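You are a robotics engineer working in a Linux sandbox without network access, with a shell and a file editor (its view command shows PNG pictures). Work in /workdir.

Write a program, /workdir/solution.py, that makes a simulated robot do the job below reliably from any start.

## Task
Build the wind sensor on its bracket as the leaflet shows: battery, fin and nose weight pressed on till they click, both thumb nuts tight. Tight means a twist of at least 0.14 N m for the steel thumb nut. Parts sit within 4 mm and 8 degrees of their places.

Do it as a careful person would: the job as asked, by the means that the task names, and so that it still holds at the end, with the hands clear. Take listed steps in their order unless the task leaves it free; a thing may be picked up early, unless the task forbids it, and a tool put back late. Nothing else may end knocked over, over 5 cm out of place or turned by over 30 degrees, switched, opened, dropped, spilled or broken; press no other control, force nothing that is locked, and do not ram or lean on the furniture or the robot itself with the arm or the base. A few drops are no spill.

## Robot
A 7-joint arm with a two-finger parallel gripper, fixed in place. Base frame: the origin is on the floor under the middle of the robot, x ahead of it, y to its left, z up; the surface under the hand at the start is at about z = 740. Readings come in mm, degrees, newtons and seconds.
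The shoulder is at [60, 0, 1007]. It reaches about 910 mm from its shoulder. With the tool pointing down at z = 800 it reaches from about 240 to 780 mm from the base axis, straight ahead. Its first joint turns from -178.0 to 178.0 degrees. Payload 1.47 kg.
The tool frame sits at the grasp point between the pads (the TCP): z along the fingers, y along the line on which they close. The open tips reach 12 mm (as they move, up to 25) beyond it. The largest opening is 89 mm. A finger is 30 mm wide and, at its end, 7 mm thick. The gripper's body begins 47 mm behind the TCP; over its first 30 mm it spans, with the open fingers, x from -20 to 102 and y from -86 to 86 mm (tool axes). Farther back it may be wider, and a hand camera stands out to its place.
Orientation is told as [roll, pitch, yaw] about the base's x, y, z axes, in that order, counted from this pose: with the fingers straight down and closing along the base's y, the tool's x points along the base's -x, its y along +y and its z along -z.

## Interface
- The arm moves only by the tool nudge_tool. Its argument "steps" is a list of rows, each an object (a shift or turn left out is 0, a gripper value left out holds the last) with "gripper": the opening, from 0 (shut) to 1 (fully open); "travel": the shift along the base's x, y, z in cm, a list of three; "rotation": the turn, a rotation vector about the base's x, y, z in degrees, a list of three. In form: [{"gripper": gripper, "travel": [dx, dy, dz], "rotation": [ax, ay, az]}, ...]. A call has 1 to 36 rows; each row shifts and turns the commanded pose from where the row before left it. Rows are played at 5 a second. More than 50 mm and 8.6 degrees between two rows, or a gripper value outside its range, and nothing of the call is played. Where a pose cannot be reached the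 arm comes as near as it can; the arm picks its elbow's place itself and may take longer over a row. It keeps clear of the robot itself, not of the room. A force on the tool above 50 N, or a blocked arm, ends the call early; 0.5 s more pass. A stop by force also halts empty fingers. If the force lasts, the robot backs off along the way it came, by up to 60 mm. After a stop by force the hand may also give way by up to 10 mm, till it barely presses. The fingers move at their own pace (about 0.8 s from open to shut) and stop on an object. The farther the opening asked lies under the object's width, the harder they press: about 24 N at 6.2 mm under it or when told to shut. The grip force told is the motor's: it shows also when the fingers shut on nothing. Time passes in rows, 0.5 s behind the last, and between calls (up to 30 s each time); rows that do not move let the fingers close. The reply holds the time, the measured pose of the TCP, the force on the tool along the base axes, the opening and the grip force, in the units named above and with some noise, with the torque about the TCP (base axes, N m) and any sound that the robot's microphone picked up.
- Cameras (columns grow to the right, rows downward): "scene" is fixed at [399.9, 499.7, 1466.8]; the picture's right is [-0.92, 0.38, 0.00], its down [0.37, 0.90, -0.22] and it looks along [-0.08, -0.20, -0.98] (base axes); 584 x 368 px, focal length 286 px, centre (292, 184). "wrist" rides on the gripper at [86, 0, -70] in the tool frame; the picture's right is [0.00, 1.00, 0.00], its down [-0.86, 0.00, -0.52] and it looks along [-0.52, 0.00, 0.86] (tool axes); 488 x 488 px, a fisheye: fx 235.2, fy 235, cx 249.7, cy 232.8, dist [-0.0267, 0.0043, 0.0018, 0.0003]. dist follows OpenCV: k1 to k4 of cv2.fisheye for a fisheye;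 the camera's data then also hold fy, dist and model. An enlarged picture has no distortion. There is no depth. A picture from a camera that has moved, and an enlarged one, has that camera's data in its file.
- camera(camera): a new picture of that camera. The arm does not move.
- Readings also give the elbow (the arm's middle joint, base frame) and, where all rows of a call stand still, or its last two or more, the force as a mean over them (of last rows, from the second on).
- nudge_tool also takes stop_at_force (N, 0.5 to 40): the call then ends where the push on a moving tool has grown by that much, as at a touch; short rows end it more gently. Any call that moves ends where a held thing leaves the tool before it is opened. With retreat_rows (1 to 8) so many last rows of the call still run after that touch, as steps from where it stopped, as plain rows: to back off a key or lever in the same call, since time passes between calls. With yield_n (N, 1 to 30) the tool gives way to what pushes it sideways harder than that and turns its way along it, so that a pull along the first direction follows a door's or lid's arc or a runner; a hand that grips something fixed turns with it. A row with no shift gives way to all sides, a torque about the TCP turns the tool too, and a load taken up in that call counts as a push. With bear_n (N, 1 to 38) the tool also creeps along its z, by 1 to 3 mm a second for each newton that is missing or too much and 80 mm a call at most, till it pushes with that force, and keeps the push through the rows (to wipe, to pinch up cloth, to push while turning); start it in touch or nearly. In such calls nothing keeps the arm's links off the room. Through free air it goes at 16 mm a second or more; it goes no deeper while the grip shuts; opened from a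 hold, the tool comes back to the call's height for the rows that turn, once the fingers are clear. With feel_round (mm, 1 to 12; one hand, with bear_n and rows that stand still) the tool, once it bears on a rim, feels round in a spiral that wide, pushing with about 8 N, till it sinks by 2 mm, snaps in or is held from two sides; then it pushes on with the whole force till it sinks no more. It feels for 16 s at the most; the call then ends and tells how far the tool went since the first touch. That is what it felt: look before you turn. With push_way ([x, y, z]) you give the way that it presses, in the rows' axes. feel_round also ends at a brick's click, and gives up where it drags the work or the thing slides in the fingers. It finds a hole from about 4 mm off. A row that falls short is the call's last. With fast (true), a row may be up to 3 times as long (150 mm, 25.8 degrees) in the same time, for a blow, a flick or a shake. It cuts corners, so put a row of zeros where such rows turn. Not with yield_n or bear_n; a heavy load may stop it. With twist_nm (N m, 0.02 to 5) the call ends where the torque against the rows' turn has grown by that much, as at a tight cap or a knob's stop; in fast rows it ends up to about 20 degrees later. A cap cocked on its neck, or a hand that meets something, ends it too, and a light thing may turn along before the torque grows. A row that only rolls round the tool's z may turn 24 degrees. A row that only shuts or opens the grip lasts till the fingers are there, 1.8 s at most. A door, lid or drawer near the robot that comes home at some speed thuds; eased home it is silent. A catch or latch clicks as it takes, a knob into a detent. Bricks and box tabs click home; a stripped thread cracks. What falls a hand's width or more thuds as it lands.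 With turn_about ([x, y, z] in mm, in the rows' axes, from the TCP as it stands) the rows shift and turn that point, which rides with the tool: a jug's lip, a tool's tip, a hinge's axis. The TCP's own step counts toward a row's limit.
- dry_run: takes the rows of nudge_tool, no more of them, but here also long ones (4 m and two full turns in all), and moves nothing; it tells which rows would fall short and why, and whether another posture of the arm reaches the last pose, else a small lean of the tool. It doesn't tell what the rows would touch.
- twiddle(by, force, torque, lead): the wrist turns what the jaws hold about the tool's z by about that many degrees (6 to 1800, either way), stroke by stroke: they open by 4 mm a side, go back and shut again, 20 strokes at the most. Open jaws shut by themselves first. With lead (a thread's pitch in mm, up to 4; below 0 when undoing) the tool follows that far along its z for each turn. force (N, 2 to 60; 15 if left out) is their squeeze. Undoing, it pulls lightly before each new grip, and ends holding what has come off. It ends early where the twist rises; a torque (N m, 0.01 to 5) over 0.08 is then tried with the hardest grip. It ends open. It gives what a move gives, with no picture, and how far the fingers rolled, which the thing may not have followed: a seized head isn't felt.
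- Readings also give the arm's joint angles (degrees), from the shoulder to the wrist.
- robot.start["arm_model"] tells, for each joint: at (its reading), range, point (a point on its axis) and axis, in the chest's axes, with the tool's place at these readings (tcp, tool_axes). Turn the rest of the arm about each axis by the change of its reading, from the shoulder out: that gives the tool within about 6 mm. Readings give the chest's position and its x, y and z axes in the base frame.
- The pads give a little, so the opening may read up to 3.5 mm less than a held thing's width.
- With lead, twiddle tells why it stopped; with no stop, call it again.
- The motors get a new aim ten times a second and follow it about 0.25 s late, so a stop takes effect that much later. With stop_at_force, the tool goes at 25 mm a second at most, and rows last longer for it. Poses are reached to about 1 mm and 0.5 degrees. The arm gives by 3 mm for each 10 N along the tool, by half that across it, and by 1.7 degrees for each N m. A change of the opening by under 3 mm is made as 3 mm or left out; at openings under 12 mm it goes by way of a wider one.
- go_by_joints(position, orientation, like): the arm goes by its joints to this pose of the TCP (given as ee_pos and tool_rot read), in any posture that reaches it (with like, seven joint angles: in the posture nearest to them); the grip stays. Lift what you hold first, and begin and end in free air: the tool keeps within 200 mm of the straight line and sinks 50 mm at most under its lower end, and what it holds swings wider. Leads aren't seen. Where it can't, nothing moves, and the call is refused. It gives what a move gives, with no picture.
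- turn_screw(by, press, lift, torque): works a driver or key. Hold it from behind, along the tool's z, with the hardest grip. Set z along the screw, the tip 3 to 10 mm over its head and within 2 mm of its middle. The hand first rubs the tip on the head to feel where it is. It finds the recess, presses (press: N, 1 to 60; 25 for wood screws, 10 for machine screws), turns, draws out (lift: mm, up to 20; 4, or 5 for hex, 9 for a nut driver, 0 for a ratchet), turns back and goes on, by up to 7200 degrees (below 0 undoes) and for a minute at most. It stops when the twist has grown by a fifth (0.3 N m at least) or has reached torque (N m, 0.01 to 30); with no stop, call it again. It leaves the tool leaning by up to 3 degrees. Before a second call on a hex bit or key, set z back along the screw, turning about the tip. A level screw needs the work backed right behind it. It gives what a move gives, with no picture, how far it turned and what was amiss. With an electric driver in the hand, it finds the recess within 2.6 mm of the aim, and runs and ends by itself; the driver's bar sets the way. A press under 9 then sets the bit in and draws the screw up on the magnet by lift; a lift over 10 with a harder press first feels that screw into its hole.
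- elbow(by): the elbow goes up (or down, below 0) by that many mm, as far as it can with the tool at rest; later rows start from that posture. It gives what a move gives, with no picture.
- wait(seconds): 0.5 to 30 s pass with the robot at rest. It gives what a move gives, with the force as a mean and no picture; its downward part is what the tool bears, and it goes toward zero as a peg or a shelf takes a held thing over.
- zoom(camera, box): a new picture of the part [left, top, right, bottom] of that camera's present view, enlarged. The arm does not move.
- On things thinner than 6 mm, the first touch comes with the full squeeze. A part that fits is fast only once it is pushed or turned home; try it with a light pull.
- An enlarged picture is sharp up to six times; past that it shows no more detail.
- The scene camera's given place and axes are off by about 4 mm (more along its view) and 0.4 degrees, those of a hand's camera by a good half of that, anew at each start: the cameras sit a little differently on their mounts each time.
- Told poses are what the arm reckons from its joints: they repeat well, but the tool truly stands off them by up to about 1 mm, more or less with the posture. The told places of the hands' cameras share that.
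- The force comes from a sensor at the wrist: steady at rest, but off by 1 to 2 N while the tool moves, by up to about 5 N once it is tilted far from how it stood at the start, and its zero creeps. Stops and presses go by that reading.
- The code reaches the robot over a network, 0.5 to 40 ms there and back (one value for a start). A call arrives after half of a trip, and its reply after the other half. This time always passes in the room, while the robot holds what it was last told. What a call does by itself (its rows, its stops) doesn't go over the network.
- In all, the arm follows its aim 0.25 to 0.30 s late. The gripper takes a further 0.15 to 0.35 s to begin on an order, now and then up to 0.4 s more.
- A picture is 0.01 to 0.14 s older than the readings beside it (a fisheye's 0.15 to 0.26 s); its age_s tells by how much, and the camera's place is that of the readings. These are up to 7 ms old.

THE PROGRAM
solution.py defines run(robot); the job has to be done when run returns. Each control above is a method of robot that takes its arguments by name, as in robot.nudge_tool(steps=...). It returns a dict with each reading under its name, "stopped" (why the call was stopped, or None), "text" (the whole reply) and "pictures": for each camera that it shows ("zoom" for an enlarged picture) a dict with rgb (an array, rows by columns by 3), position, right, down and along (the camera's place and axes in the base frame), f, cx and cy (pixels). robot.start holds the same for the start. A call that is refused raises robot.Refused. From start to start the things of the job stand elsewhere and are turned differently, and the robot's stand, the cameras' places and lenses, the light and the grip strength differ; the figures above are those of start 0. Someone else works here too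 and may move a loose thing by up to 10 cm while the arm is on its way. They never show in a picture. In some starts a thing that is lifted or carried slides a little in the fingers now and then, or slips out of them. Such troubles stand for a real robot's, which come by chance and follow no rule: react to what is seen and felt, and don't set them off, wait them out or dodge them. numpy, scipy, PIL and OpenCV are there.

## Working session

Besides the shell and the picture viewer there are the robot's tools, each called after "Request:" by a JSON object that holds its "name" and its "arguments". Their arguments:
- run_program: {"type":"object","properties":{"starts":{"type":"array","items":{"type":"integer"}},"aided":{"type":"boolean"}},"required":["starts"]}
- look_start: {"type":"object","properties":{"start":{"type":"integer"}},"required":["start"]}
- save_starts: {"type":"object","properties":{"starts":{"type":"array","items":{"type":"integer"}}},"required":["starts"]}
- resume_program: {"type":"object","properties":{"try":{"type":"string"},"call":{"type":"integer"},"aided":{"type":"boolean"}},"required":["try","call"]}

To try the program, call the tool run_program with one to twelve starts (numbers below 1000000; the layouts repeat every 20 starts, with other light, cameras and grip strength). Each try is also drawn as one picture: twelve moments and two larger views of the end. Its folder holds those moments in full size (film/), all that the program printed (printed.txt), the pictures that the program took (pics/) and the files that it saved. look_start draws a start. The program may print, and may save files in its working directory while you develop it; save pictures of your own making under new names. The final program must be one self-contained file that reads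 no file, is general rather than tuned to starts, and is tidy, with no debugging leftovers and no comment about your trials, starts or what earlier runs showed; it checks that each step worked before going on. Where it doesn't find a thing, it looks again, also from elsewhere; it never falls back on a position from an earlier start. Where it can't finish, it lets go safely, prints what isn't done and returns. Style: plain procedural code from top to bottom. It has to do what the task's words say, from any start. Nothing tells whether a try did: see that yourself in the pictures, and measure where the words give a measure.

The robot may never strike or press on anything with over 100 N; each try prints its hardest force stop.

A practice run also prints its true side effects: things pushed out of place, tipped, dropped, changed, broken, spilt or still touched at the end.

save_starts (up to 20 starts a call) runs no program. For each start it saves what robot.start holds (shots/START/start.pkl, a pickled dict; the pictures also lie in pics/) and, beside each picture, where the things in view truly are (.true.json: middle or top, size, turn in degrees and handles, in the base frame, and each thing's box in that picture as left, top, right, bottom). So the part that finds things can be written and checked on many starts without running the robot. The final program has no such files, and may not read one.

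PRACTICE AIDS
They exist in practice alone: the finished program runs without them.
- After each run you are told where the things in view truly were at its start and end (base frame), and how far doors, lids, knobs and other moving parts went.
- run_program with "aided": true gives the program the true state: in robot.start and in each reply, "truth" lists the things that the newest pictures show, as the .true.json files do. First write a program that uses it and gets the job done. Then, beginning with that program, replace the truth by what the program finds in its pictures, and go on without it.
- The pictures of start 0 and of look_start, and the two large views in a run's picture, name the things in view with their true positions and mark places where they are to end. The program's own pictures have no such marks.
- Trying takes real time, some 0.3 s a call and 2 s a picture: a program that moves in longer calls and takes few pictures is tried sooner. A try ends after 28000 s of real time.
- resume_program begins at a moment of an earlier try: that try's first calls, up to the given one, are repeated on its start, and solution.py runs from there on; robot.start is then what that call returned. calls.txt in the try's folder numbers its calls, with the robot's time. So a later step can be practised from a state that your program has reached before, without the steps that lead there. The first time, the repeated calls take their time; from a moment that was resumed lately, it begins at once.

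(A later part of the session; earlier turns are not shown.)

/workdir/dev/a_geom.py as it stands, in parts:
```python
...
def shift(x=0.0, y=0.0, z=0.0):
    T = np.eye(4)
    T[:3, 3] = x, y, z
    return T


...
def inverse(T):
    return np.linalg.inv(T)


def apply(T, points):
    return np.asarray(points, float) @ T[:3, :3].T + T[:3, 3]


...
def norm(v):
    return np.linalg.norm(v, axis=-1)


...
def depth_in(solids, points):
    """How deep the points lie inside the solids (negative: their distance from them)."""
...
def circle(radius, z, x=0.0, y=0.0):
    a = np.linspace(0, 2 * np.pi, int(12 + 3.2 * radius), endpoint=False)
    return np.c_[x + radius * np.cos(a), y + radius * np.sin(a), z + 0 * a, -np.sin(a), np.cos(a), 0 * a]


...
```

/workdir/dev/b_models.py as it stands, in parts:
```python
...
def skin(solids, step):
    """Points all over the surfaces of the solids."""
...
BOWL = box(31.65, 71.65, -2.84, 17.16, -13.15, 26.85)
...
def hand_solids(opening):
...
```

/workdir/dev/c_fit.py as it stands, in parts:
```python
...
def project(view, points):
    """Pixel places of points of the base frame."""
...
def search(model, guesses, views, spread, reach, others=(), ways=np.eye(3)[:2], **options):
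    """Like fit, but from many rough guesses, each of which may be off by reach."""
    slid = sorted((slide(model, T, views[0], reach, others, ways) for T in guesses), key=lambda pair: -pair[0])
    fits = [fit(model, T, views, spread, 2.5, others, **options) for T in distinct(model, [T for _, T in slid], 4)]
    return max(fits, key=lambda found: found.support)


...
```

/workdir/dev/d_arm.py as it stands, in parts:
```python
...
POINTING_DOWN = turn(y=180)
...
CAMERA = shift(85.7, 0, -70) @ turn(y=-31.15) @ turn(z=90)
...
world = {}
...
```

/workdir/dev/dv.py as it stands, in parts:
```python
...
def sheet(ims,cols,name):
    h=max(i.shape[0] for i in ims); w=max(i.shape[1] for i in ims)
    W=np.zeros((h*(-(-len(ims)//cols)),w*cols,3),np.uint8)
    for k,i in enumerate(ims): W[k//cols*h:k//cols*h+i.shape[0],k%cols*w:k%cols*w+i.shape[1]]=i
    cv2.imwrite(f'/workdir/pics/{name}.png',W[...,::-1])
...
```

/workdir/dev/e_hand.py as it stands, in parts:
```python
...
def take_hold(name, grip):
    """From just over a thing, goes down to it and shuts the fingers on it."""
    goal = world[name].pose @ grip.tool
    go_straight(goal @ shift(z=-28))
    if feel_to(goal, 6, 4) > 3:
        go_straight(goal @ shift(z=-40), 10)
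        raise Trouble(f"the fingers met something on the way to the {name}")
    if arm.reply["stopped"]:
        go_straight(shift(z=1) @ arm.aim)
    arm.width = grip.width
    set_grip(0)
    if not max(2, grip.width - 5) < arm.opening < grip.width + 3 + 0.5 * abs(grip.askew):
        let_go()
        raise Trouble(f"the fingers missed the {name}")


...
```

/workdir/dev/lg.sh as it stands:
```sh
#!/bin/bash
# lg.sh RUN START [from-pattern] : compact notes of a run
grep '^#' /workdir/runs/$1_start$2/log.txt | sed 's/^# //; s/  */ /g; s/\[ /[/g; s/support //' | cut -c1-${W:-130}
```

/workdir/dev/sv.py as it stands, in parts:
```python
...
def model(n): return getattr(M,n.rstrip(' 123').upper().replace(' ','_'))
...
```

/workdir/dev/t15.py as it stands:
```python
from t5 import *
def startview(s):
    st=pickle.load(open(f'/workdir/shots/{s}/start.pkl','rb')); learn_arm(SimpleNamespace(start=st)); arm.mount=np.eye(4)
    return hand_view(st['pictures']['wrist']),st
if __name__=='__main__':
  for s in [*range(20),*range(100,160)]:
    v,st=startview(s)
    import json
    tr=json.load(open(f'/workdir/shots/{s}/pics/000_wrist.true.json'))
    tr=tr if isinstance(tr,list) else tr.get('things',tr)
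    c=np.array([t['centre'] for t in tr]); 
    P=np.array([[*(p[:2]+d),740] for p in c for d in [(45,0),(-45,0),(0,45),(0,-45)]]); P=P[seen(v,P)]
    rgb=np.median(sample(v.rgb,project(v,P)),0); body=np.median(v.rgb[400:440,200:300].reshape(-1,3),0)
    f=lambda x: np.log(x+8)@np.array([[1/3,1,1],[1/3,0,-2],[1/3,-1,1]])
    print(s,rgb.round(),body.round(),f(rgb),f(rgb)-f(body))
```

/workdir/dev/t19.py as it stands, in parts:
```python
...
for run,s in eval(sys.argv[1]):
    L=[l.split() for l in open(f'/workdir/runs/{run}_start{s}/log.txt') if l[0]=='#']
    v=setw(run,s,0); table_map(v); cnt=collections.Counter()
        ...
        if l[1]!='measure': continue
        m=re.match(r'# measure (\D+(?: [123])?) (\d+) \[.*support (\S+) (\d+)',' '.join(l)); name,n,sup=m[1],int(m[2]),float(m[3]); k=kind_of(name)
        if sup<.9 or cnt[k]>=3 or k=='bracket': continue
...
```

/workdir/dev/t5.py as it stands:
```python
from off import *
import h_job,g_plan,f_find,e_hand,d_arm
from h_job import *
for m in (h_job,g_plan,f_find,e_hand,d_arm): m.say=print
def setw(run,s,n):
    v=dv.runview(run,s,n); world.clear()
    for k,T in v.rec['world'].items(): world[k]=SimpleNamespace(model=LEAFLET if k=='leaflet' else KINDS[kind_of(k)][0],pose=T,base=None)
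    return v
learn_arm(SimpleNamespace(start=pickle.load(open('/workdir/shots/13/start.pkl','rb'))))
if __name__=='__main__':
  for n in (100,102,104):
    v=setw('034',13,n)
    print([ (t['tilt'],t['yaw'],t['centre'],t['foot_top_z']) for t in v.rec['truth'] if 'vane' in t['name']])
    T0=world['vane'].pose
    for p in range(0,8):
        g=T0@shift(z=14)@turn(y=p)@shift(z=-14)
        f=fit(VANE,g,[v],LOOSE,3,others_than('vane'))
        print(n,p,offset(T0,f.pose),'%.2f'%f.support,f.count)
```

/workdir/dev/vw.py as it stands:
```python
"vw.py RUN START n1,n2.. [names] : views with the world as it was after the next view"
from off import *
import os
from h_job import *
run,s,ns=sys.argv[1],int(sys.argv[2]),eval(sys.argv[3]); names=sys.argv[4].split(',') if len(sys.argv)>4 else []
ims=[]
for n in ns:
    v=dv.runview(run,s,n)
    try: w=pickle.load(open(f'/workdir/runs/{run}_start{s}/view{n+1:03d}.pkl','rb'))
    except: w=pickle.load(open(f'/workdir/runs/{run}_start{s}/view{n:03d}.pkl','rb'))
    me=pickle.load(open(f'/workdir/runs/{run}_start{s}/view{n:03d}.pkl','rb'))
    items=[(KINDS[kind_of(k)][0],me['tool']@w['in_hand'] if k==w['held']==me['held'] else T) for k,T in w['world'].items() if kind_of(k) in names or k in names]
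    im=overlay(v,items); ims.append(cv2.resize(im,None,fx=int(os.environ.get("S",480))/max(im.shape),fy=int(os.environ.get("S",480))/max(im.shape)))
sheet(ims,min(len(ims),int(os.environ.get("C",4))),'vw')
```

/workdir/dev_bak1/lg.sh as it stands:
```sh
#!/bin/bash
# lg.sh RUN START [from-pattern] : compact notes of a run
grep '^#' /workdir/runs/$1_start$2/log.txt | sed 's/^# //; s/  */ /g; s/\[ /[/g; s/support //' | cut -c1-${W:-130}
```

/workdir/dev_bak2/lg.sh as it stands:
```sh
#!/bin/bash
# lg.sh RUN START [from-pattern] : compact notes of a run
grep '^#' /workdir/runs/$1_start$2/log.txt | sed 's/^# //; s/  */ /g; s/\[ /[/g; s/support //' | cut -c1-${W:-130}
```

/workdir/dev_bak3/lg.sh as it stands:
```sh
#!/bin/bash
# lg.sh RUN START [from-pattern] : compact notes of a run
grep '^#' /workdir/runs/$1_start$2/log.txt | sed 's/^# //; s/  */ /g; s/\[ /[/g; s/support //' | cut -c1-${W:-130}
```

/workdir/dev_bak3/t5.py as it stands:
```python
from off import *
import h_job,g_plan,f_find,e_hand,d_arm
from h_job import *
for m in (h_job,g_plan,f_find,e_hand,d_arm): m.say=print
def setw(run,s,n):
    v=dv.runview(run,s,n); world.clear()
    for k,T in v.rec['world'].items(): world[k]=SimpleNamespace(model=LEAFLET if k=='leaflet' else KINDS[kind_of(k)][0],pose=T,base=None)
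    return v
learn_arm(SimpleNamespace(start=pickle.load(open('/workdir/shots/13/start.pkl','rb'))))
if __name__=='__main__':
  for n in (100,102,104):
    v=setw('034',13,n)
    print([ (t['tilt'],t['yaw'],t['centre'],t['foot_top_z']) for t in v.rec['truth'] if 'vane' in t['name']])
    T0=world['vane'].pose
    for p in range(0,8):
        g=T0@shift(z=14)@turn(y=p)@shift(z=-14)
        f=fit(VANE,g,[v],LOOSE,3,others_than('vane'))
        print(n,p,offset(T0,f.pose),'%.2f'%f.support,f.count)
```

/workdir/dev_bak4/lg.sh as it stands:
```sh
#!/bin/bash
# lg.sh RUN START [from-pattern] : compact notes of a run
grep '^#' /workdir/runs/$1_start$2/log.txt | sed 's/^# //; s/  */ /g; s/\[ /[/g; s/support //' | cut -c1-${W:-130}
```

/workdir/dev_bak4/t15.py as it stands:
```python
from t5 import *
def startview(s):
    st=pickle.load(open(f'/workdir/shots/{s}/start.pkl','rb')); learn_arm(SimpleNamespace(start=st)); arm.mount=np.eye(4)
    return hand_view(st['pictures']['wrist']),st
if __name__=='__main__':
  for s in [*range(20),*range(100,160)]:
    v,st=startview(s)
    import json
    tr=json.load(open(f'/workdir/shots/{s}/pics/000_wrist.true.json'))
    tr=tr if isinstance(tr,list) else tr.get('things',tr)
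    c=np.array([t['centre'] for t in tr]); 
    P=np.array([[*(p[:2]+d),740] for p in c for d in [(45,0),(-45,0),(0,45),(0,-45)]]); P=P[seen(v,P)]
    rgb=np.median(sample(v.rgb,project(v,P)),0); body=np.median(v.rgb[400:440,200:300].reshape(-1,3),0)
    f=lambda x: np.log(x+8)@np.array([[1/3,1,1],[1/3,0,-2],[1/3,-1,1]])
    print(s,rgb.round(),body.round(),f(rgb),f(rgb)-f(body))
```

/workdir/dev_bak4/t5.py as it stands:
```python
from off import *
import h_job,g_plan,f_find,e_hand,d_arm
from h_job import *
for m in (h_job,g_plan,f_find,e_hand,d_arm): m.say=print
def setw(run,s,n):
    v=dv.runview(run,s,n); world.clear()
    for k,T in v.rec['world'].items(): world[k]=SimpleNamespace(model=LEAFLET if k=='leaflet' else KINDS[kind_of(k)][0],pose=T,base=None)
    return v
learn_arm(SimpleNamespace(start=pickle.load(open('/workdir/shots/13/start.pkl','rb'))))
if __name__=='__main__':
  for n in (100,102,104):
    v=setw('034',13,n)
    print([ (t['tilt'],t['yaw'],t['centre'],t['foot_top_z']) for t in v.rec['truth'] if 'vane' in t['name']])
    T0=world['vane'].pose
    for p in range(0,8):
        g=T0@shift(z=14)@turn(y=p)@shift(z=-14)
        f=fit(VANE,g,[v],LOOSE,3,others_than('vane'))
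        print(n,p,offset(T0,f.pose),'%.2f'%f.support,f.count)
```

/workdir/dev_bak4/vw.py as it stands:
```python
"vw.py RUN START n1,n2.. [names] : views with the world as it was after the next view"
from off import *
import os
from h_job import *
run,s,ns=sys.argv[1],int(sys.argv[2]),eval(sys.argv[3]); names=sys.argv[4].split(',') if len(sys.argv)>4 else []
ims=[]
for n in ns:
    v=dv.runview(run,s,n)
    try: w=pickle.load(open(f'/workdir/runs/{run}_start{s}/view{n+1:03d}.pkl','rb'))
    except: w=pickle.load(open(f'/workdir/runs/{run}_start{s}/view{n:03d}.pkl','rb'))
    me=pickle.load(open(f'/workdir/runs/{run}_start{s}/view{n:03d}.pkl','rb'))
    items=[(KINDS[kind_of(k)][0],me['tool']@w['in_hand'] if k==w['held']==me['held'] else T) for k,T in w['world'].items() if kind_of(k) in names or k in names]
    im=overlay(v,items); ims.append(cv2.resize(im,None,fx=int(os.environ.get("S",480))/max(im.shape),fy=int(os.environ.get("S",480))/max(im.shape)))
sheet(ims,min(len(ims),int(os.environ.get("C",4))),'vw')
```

```bash
cd /workdir/dev; cat > t21.py <<'E'
from t5 import *
import re
run,s='040',27
L=open(f'/workdir/runs/{run}_start{s}/log.txt').read().split('\n')
for i,l in enumerate(L):
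    if 'fingers met' in l:
        n=int(re.search(r'measure nut 1 (\d+)',[x for x in L[:i] if x.startswith('# measure')][-1])[1]); setw(run,s,n+1)
        c=L[i-2]; a=[eval(x) for x in re.findall(r'\[[-\d., ]+\]',c[c.index('real'):])]; print(a[:4], c[-220:])
        T=shift(*a[0]); T[:3,:3]=Rotation.from_euler('xyz',a[1],degrees=True).as_matrix()@POINTING_DOWN[:3,:3]
        for name,item in world.items():
            p=apply(inverse(T)@item.pose,skin(item.model.solids,1.5) if name!='leaflet' else item.model.skin); d=-depth_in(hand_solids(40.7),p); j=d.argmin()
            if d[j]<12: print('  ',name,d[j].round(1),p[j])
E
python3 t21.py; cat > t22.py <<'E'
from t5 import *
for n in (23,34,35,36,38):
    v=setw('040',28,n); print(n,[(t['centre'],t['tilt'],t['yaw'],t['foot_top_z']) for t in v.rec['truth'] if t['name']=='wind cup' and norm(np.array(t['centre'][:2])-[460,580])<60], 'cup 3' in world and (apply(world['cup 3'].pose,[33,5.5,7]),apply(world['cup 3'].pose,BOWL.centre)))
E
python3 t22.py; S=380 python3 vw.py 040 28 '[23,34,35,36]' 'cup'
```

```text
[[643.1, 96.1, 781.4], [0.0, 2.0, -120.0], [-2.6, -1.0, 1.0], [0.16, -0.26, 0.0]] l 1447 [643.1, 96.1, 781.4] [0.0, 2.0, -120.0] [-2.6, -1.0, 1.0] [0.16, -0.26, 0.0] 40.7 0.1 [7.7, 35.6, 1.4, 99.7, 1.1, 43.5, -52.0] {'stopped': 'stopped in row 7: the force on the tool changed by as much as was aske'} 
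   bracket 3.2 [ 23.71  23.36 -46.99]
   vane 5.7 [ 65.78 -20.8  -72.58]
   nut 1 6.3 [  0.54 -14.28  25.72]
[[643.3, 96.6, 781.4], [0.0, 2.0, -120.0], [-2.7, -1.1, 0.8], [0.16, -0.31, -0.01]] 1460 [643.3, 96.6, 781.4] [0.0, 2.0, -120.0] [-2.7, -1.1, 0.8] [0.16, -0.31, -0.01] 40.7 0.1 [7.6, 35.6, 1.6, 99.5, 0.9, 43.6, -51.9] {'stopped': 'stopped in row 7: the force on the tool changed by as much as was aske'} 
   bracket 2.7 [ 23.18  23.44 -47.01]
   vane 6.0 [ 65.25 -20.72 -72.6 ]
   bearing 2 11.7 [ 32.18  24.79 -46.06]
   nut 1 6.4 [ 0.28 14.14 25.75]
[[642.4, 95.5, 780.2], [0.4, 4.4, -120.1], [-1.6, -0.7, 0.1], [0.11, -0.22, 0.0]]  1480 [642.4, 95.5, 780.2] [0.4, 4.4, -120.1] [-1.6, -0.7, 0.1] [0.11, -0.22, 0.0] 40.7 0.1 [7.4, 34.6, 1.2, 102.0, 3.8, 40.4, -54.3] {'stopped': 'stopped in row 8: the force on the tool changed by as much as was aske'} 
   bracket 6.2 [ 26.66  23.95 -46.92]
   vane 2.4 [ 68.43 -18.78 -71.04]
   nut 1 6.3 [  0.41 -14.01  24.45]
[[643.0, 95.3, 781.2], [0.1, 2.3, -120.2], [-1.3, -0.8, 0.0], [0.12, -0.17, 0.0]] l 1498 [643.0, 95.3, 781.2] [0.1, 2.3, -120.2] [-1.3, -0.8, 0.0] [0.12, -0.17, 0.0] 40.7 0.1 [7.8, 35.5, 1.1, 99.9, 1.6, 43.1, -52.2] {'stopped': 'stopped in row 7: the force on the tool changed by as much as was aske'} 
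   bracket 4.3 [ 24.78  23.05 -47.  ]
   vane 5.2 [ 66.09 -20.35 -72.42]
   nut 1 6.2 [  0.39 -14.25  25.44]
23 [([453.0, 575.0, 752.0], 90, 169.0, [730.0, 774.0])] False
34 [([453.0, 575.0, 752.0], 90, 169.0, [730.0, 774.0])] (array([451.78, 572.6 , 750.41]), array([437.43, 578.82, 763.55]))
35 [([457.0, 574.0, 752.0], 90, 173.0, [730.0, 774.0])] (array([452.54, 574.87, 751.94]), array([437.18, 577.86, 765.07]))
36 [([436.0, 591.0, 752.0], 90, -164.0, [730.0, 774.0])] (array([456.34, 574.23, 750.99]), array([441.  , 576.41, 764.3 ]))
38 [([436.0, 591.0, 752.0], 90, -164.0, [730.0, 774.0])] (array([427.5 , 595.6 , 753.19]), array([446.15, 587.26, 753.04]))
```

View /workdir/pics/vw.png

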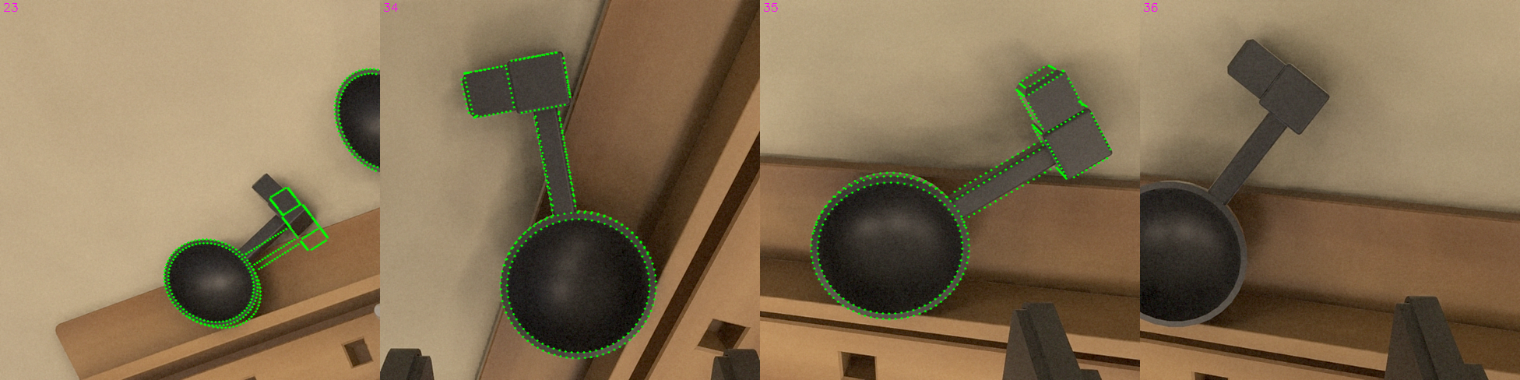

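```bash
cd /workdir/dev; python3 - <<'E'
from t15 import *
v,st=startview(112); v.pose=CAMERA
im=cv2.resize(v.rgb.astype(np.uint8)[250:],None,fx=3,fy=3)
for x,z,c in ((20.5,-47,(255,0,0)),(27,-47,(0,255,0)),(32,-47,(0,0,255)),(27,-77,(255,255,0))):
    for u in project(v,[(x,y,z) for y in range(-52,53,4)]): cv2.circle(im,tuple(((u-[0,250]+.5)*3).astype(int)),2,c,-1)
sheet([im],1,'vw')
E
cat gr.py | head -30; ls ../pics | head -50
```

```text
import sys; sys.path.insert(0,'dev')
from base import *
out=pickle.load(open('runs/005_start0/grip.pkl','rb'))
def rect(r,c,ax,ur,zr,s):
    R=tool_R(r['tool_rot']);p=np.array(r['ee_pos'])
    U,Z=np.meshgrid(np.arange(*ur,1/s),np.arange(*zr,1/s))
    P=p+U[...,None]*R[:,ax]+Z[...,None]*R[:,2]
    uv=project(c,P.reshape(-1,3)).reshape(*U.shape,2).astype(np.float32)
    im=cv2.remap(c['rgb'],uv[...,0]-.5,uv[...,1]-.5,cv2.INTER_CUBIC)
    im=(255*(im/255.)**.55).astype(np.uint8)
    st=20 if s>2 else 50
    for u in range(ur[0]//st*st,ur[1],st): cv2.line(im,(int((u-ur[0])*s),0),(int((u-ur[0])*s),9999),(0,255,0) if u==0 else (255,255,0),1); cv2.putText(im,str(u),(int((u-ur[0])*s),12),0,.35,(255,0,255))
    for u in range(zr[0]//st*st,zr[1],st): cv2.line(im,(0,int((u-zr[0])*s)),(9999,int((u-zr[0])*s)),(0,255,0) if u==0 else (255,255,0),1); cv2.putText(im,str(u),(0,int((u-zr[0])*s)),0,.35,(255,0,255))
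    return im
a=np.hstack([rect(*out[i][:2],1,(-90,90),(-110,35),3.3) for i in (0,2,4)])
b=np.hstack([rect(*out[i][:2],0,(-50,130),(-110,35),3.3) for i in (5,7,9)])
c=np.hstack([rect(*out[i][:2],ax,(-150,150),(-300,30),1.98) for i,ax in ((1,1),(6,0),(11,1))])
cv2.imwrite('pics/gr.png',np.vstack([a,b,c[:,:a.shape[1]]])[...,::-1])
for r,z,w in out:
    if w:
        R=tool_R(r['tool_rot']); print(np.round(R.T@(w['position']-r['ee_pos']),2),np.round(R.T@w['along'],4),np.round(R.T@w['right'],4))
a.png
all0.png
all1.png
b.png
gr.png
lay.png
leaf.png
m1.png
m2.png
top.png
under.png
vw.png
```

View /workdir/pics/vw.png

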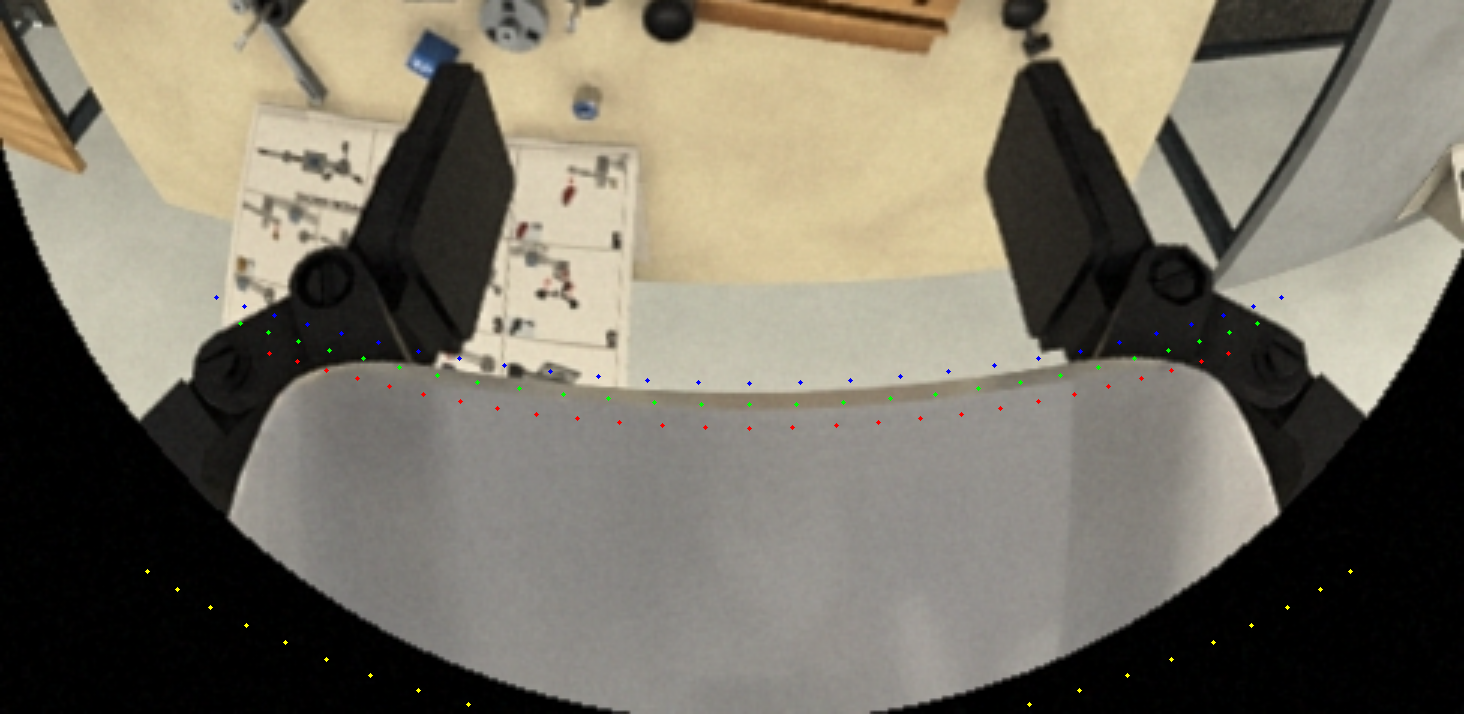

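View /workdir/pics/gr.png

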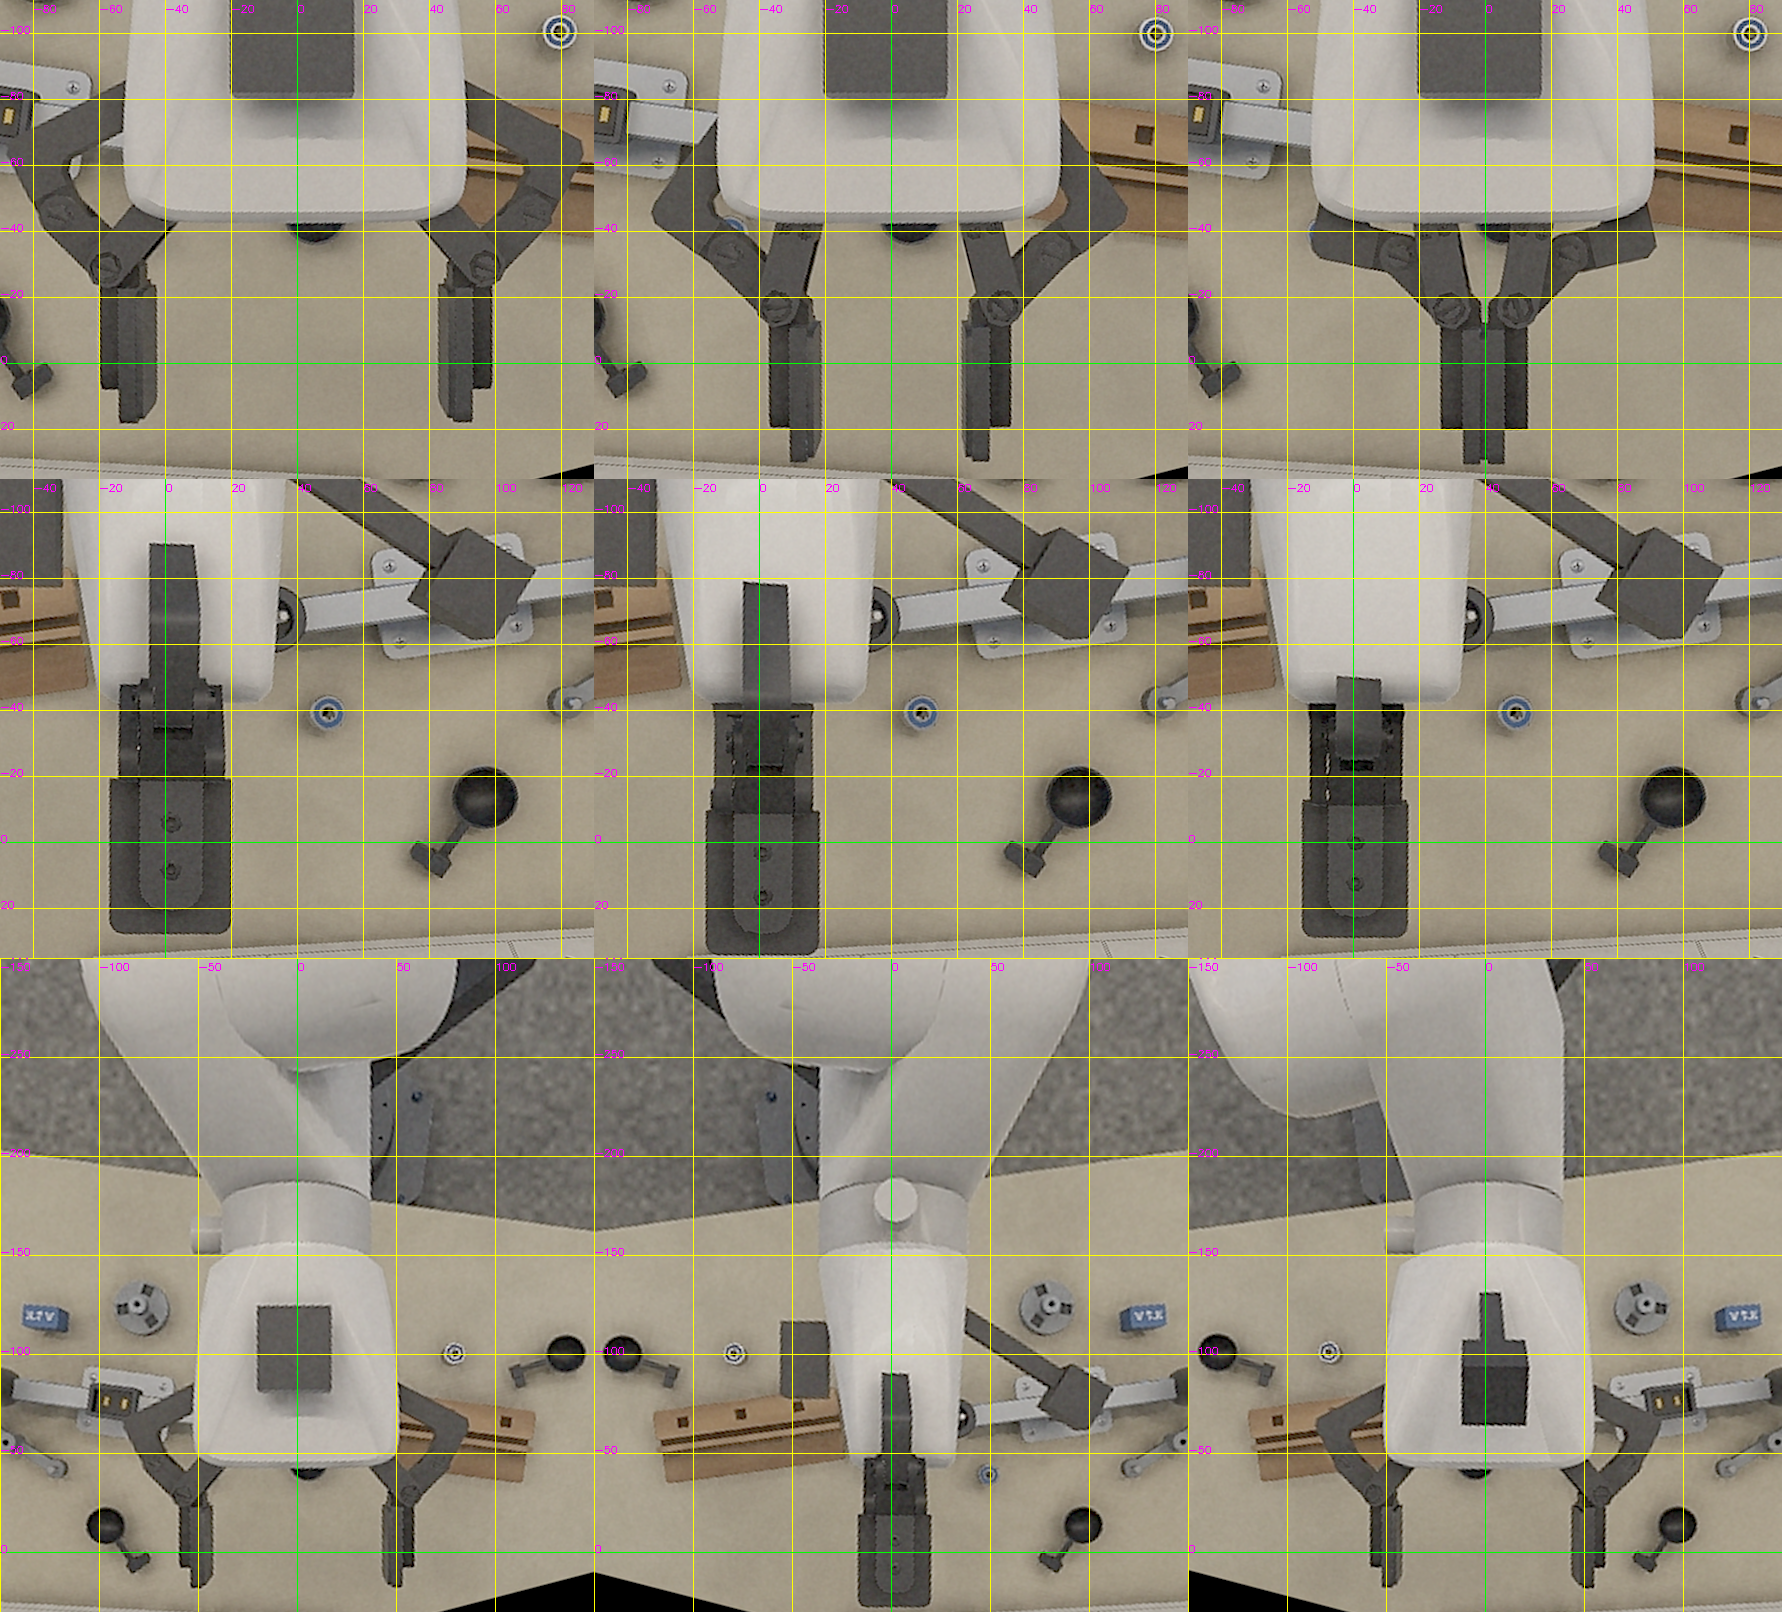

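```bash
cd /workdir/dev; W=150 ./lg.sh 040 37 | grep -n -A22 "^aside cup 2" | cut -c1-150; for s in 20 29; do echo == $s; W=130 ./lg.sh 040 $s | grep "TROUBLE\|CHAOS\|^examine\|^review\|^aside"; done; cat ../runs/040_start20/printed.txt | tail -5
```

```text
101:aside cup 2 4.951347036674398 4.0 [-15. 0. 0.] [584.87 60.89 748.61] 89.99999999999999
102-measure cup 2 94 [-0.22 0.22 0.22 -0.21 -0. 0.09] 0.95 363
103-measure cup 2 95 [0.32 0.03 -0.21 -0.44 -0.07 -0.19] 0.95 338
104-measure cup 2 96 [-0.17 -0.11 -0.03 0.19 -0. 0.18] 0.94 338
105-measure cup 2 97 [0.09 0.5 0.27 0.33 -0.31 -0.81] 0.92 362
106-plan cup 3 2.4690346262952554 1.0 0 [0. 0. 0.]
107-measure cup 3 98 [0.36 -1.2 10.11 -0.15 11.19 -0.11] 0.64 359
108-TROUBLE the cup 3 doesn't lie as it seemed to
109-plan cup 3 2.5176606184712416 1.0 0 [0. 0. 0.]
110-measure cup 3 99 [0.02 -0.2 10.38 -0.14 11.57 -0.07] 0.98 360
111-TROUBLE the cup 3 doesn't lie as it seemed to
112-plan cup 3 2.579678955300091 1.0 0 [0. 0. 0.]
113-measure cup 3 100 [-0.11 -0.01 0.11 0.11 -0. -0. ] 0.98 379
114-measure cup 3 101 [-1.13 -0.1 -0.12 -1.03 0.63 0.2 ] 0.99 349
115-measure cup 3 102 [0.19 0.09 -0.65 -8.72 0.01 -3.97] 0.98 348
116-measure hub 103 [-0.29 -0.93 -0.62 0.29 0.21 -0. ] 0.86 64
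117-measure cup 3 104 [0.13 -0.04 0.04 0.01 0.02 -0.03] 0.97 350
118-TROUBLE the cup 3 sits too awkwardly in the hand
119-measure cup 3 105 [0.1 -0.06 -0.07 0.02 -0.06 0. ] 0.96 350
120-measure cup 3 106 [-0.2 0.09 -0.05 -0.19 -0.04 -0.05] 0.99 351
121-measure cup 3 107 [-0.33 0.19 -0.01 0.06 0.03 -0.77] 0.98 374
122-plan cup 2 2.099111525891101 1.0 0 [0. 0. 0.]
123-measure cup 2 108 [0.21 0.05 -0.44 -0.15 -0.05 -0.07] 1.00 324
== 20
aside cup 2 0.19425500854512845 0.0 [0. 0. 0.] [85.32 471.86 748.61] 89.99999999999999
CHAOS cup 2 way height 69
TROUBLE chaos
examine cup 2 34 ['0.86', '0.49'] 1066 [163.66 495.69 746.73] [0.21 -0.98 -0.02]
CHAOS battery way height 152
TROUBLE chaos
review battery 41 [0.81 0.17 -5.09 -3.04 0.15 -0.06] 0.70307887
TROUBLE there is no way to take hold of the battery again
review battery 45 [-1.48 -0.31 -10.48 1.15 0.31 -0.21] 0.67433316
TROUBLE there is no way to take hold of the battery again
review battery 49 [0.25 -0.72 -7.93 -2.1 -0.98 0.34] 0.6447399
examine battery 53 ['0.48', '0.92', '0.35', '0.46'] 380 [588.19 344.12 750.9 ] [0. 1. 0.]
aside battery 7.43291135717065 5.0 [0. 0. 0.] [544.51 171.52 757. ] 89.99999999999999
aside battery 8.523106896275431 5.0 [0. 0. 0.] [530.98 173.18 746. ] 0.0
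CHAOS bearing 1 over height 150
TROUBLE chaos
review bearing 1 77 [-0.02 -0.35 0.12 -0.75 0.04 -0. ] 1.0
TROUBLE the cup 3 doesn't lie as it seemed to
TROUBLE the vane doesn't lie as it seemed to
aside nose 13.913493737498982 10.0 [0. 0. 0.] [544.85 124.25 741. ] 0.0
review cup 2 174 [0.52 -0.48 -1.24 2.03 5.84 -0.91] 0.92713076
review cup 3 178 [-0.44 -0.12 1.4 -0.38 4.13 0.11] 0.96161705
review cup 1 182 [0.73 -0.01 -0.85 -2.49 4.19 -0.36] 0.9109589
== 29
aside nose 12.60501006137849 6.2 [-7.5 -12.99 0. ] [508.1 10.99 741. ] 0.0
CHAOS nose way height 83
TROUBLE chaos
examine nose 49 ['0.54', '1.00', '0.49'] 232 [516.56 58.08 749.84] [0. 1. 0.]
aside nose 7.92840720060482 5.0 [0. 0. 0.] [611.96 -118.12 746. ] 0.0
CHAOS hub over height 152
TROUBLE chaos
review hub 82 [-0.01 -0.58 0.22 -0.33 0.2 0.11] 0.9448354
CHAOS cup 2 now height 60
TROUBLE chaos
examine cup 2 98 ['0.94', '0.67'] 1052 [350.03 344.71 746.79] [0.21 -0.98 -0.02]
aside cup 3 12.419730752668658 6.5 [0. 0. 0.] [204. 454.89 748.61] 89.99999999999999
CHAOS cup 3 over height 105
TROUBLE chaos
review cup 3 130 [3.87 -1.32 13.99 -2.87 6.9 3.07] 0.3617918
examine cup 3 134 ['0.93', '0.40'] 1073 [582.55 255.82 746.55] [0.2 -0.98 -0. ]
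aside cup 3 2.5759465001174644 2.5 [15. 0. 0.] [520.07 42.6 748.61] 89.99999999999999
review cup 1 198 [0.2 0.39 0.5 -0.83 4.05 -0.25] 0.94462895
review cup 2 202 [0.76 0.13 -0.34 -2. 4.38 -0.24] 0.94475436
review cup 3 206 [-0.01 -0.04 -0.25 0.25 3.27 1.12] 0.94451773
fit_part: there is no way to take hold of the battery again
fit_part: there is no way to take hold of the battery again
fit_part: chaos
fit_part: the cup 3 doesn't lie as it seemed to
fit_part: the vane doesn't lie as it seemed to
```

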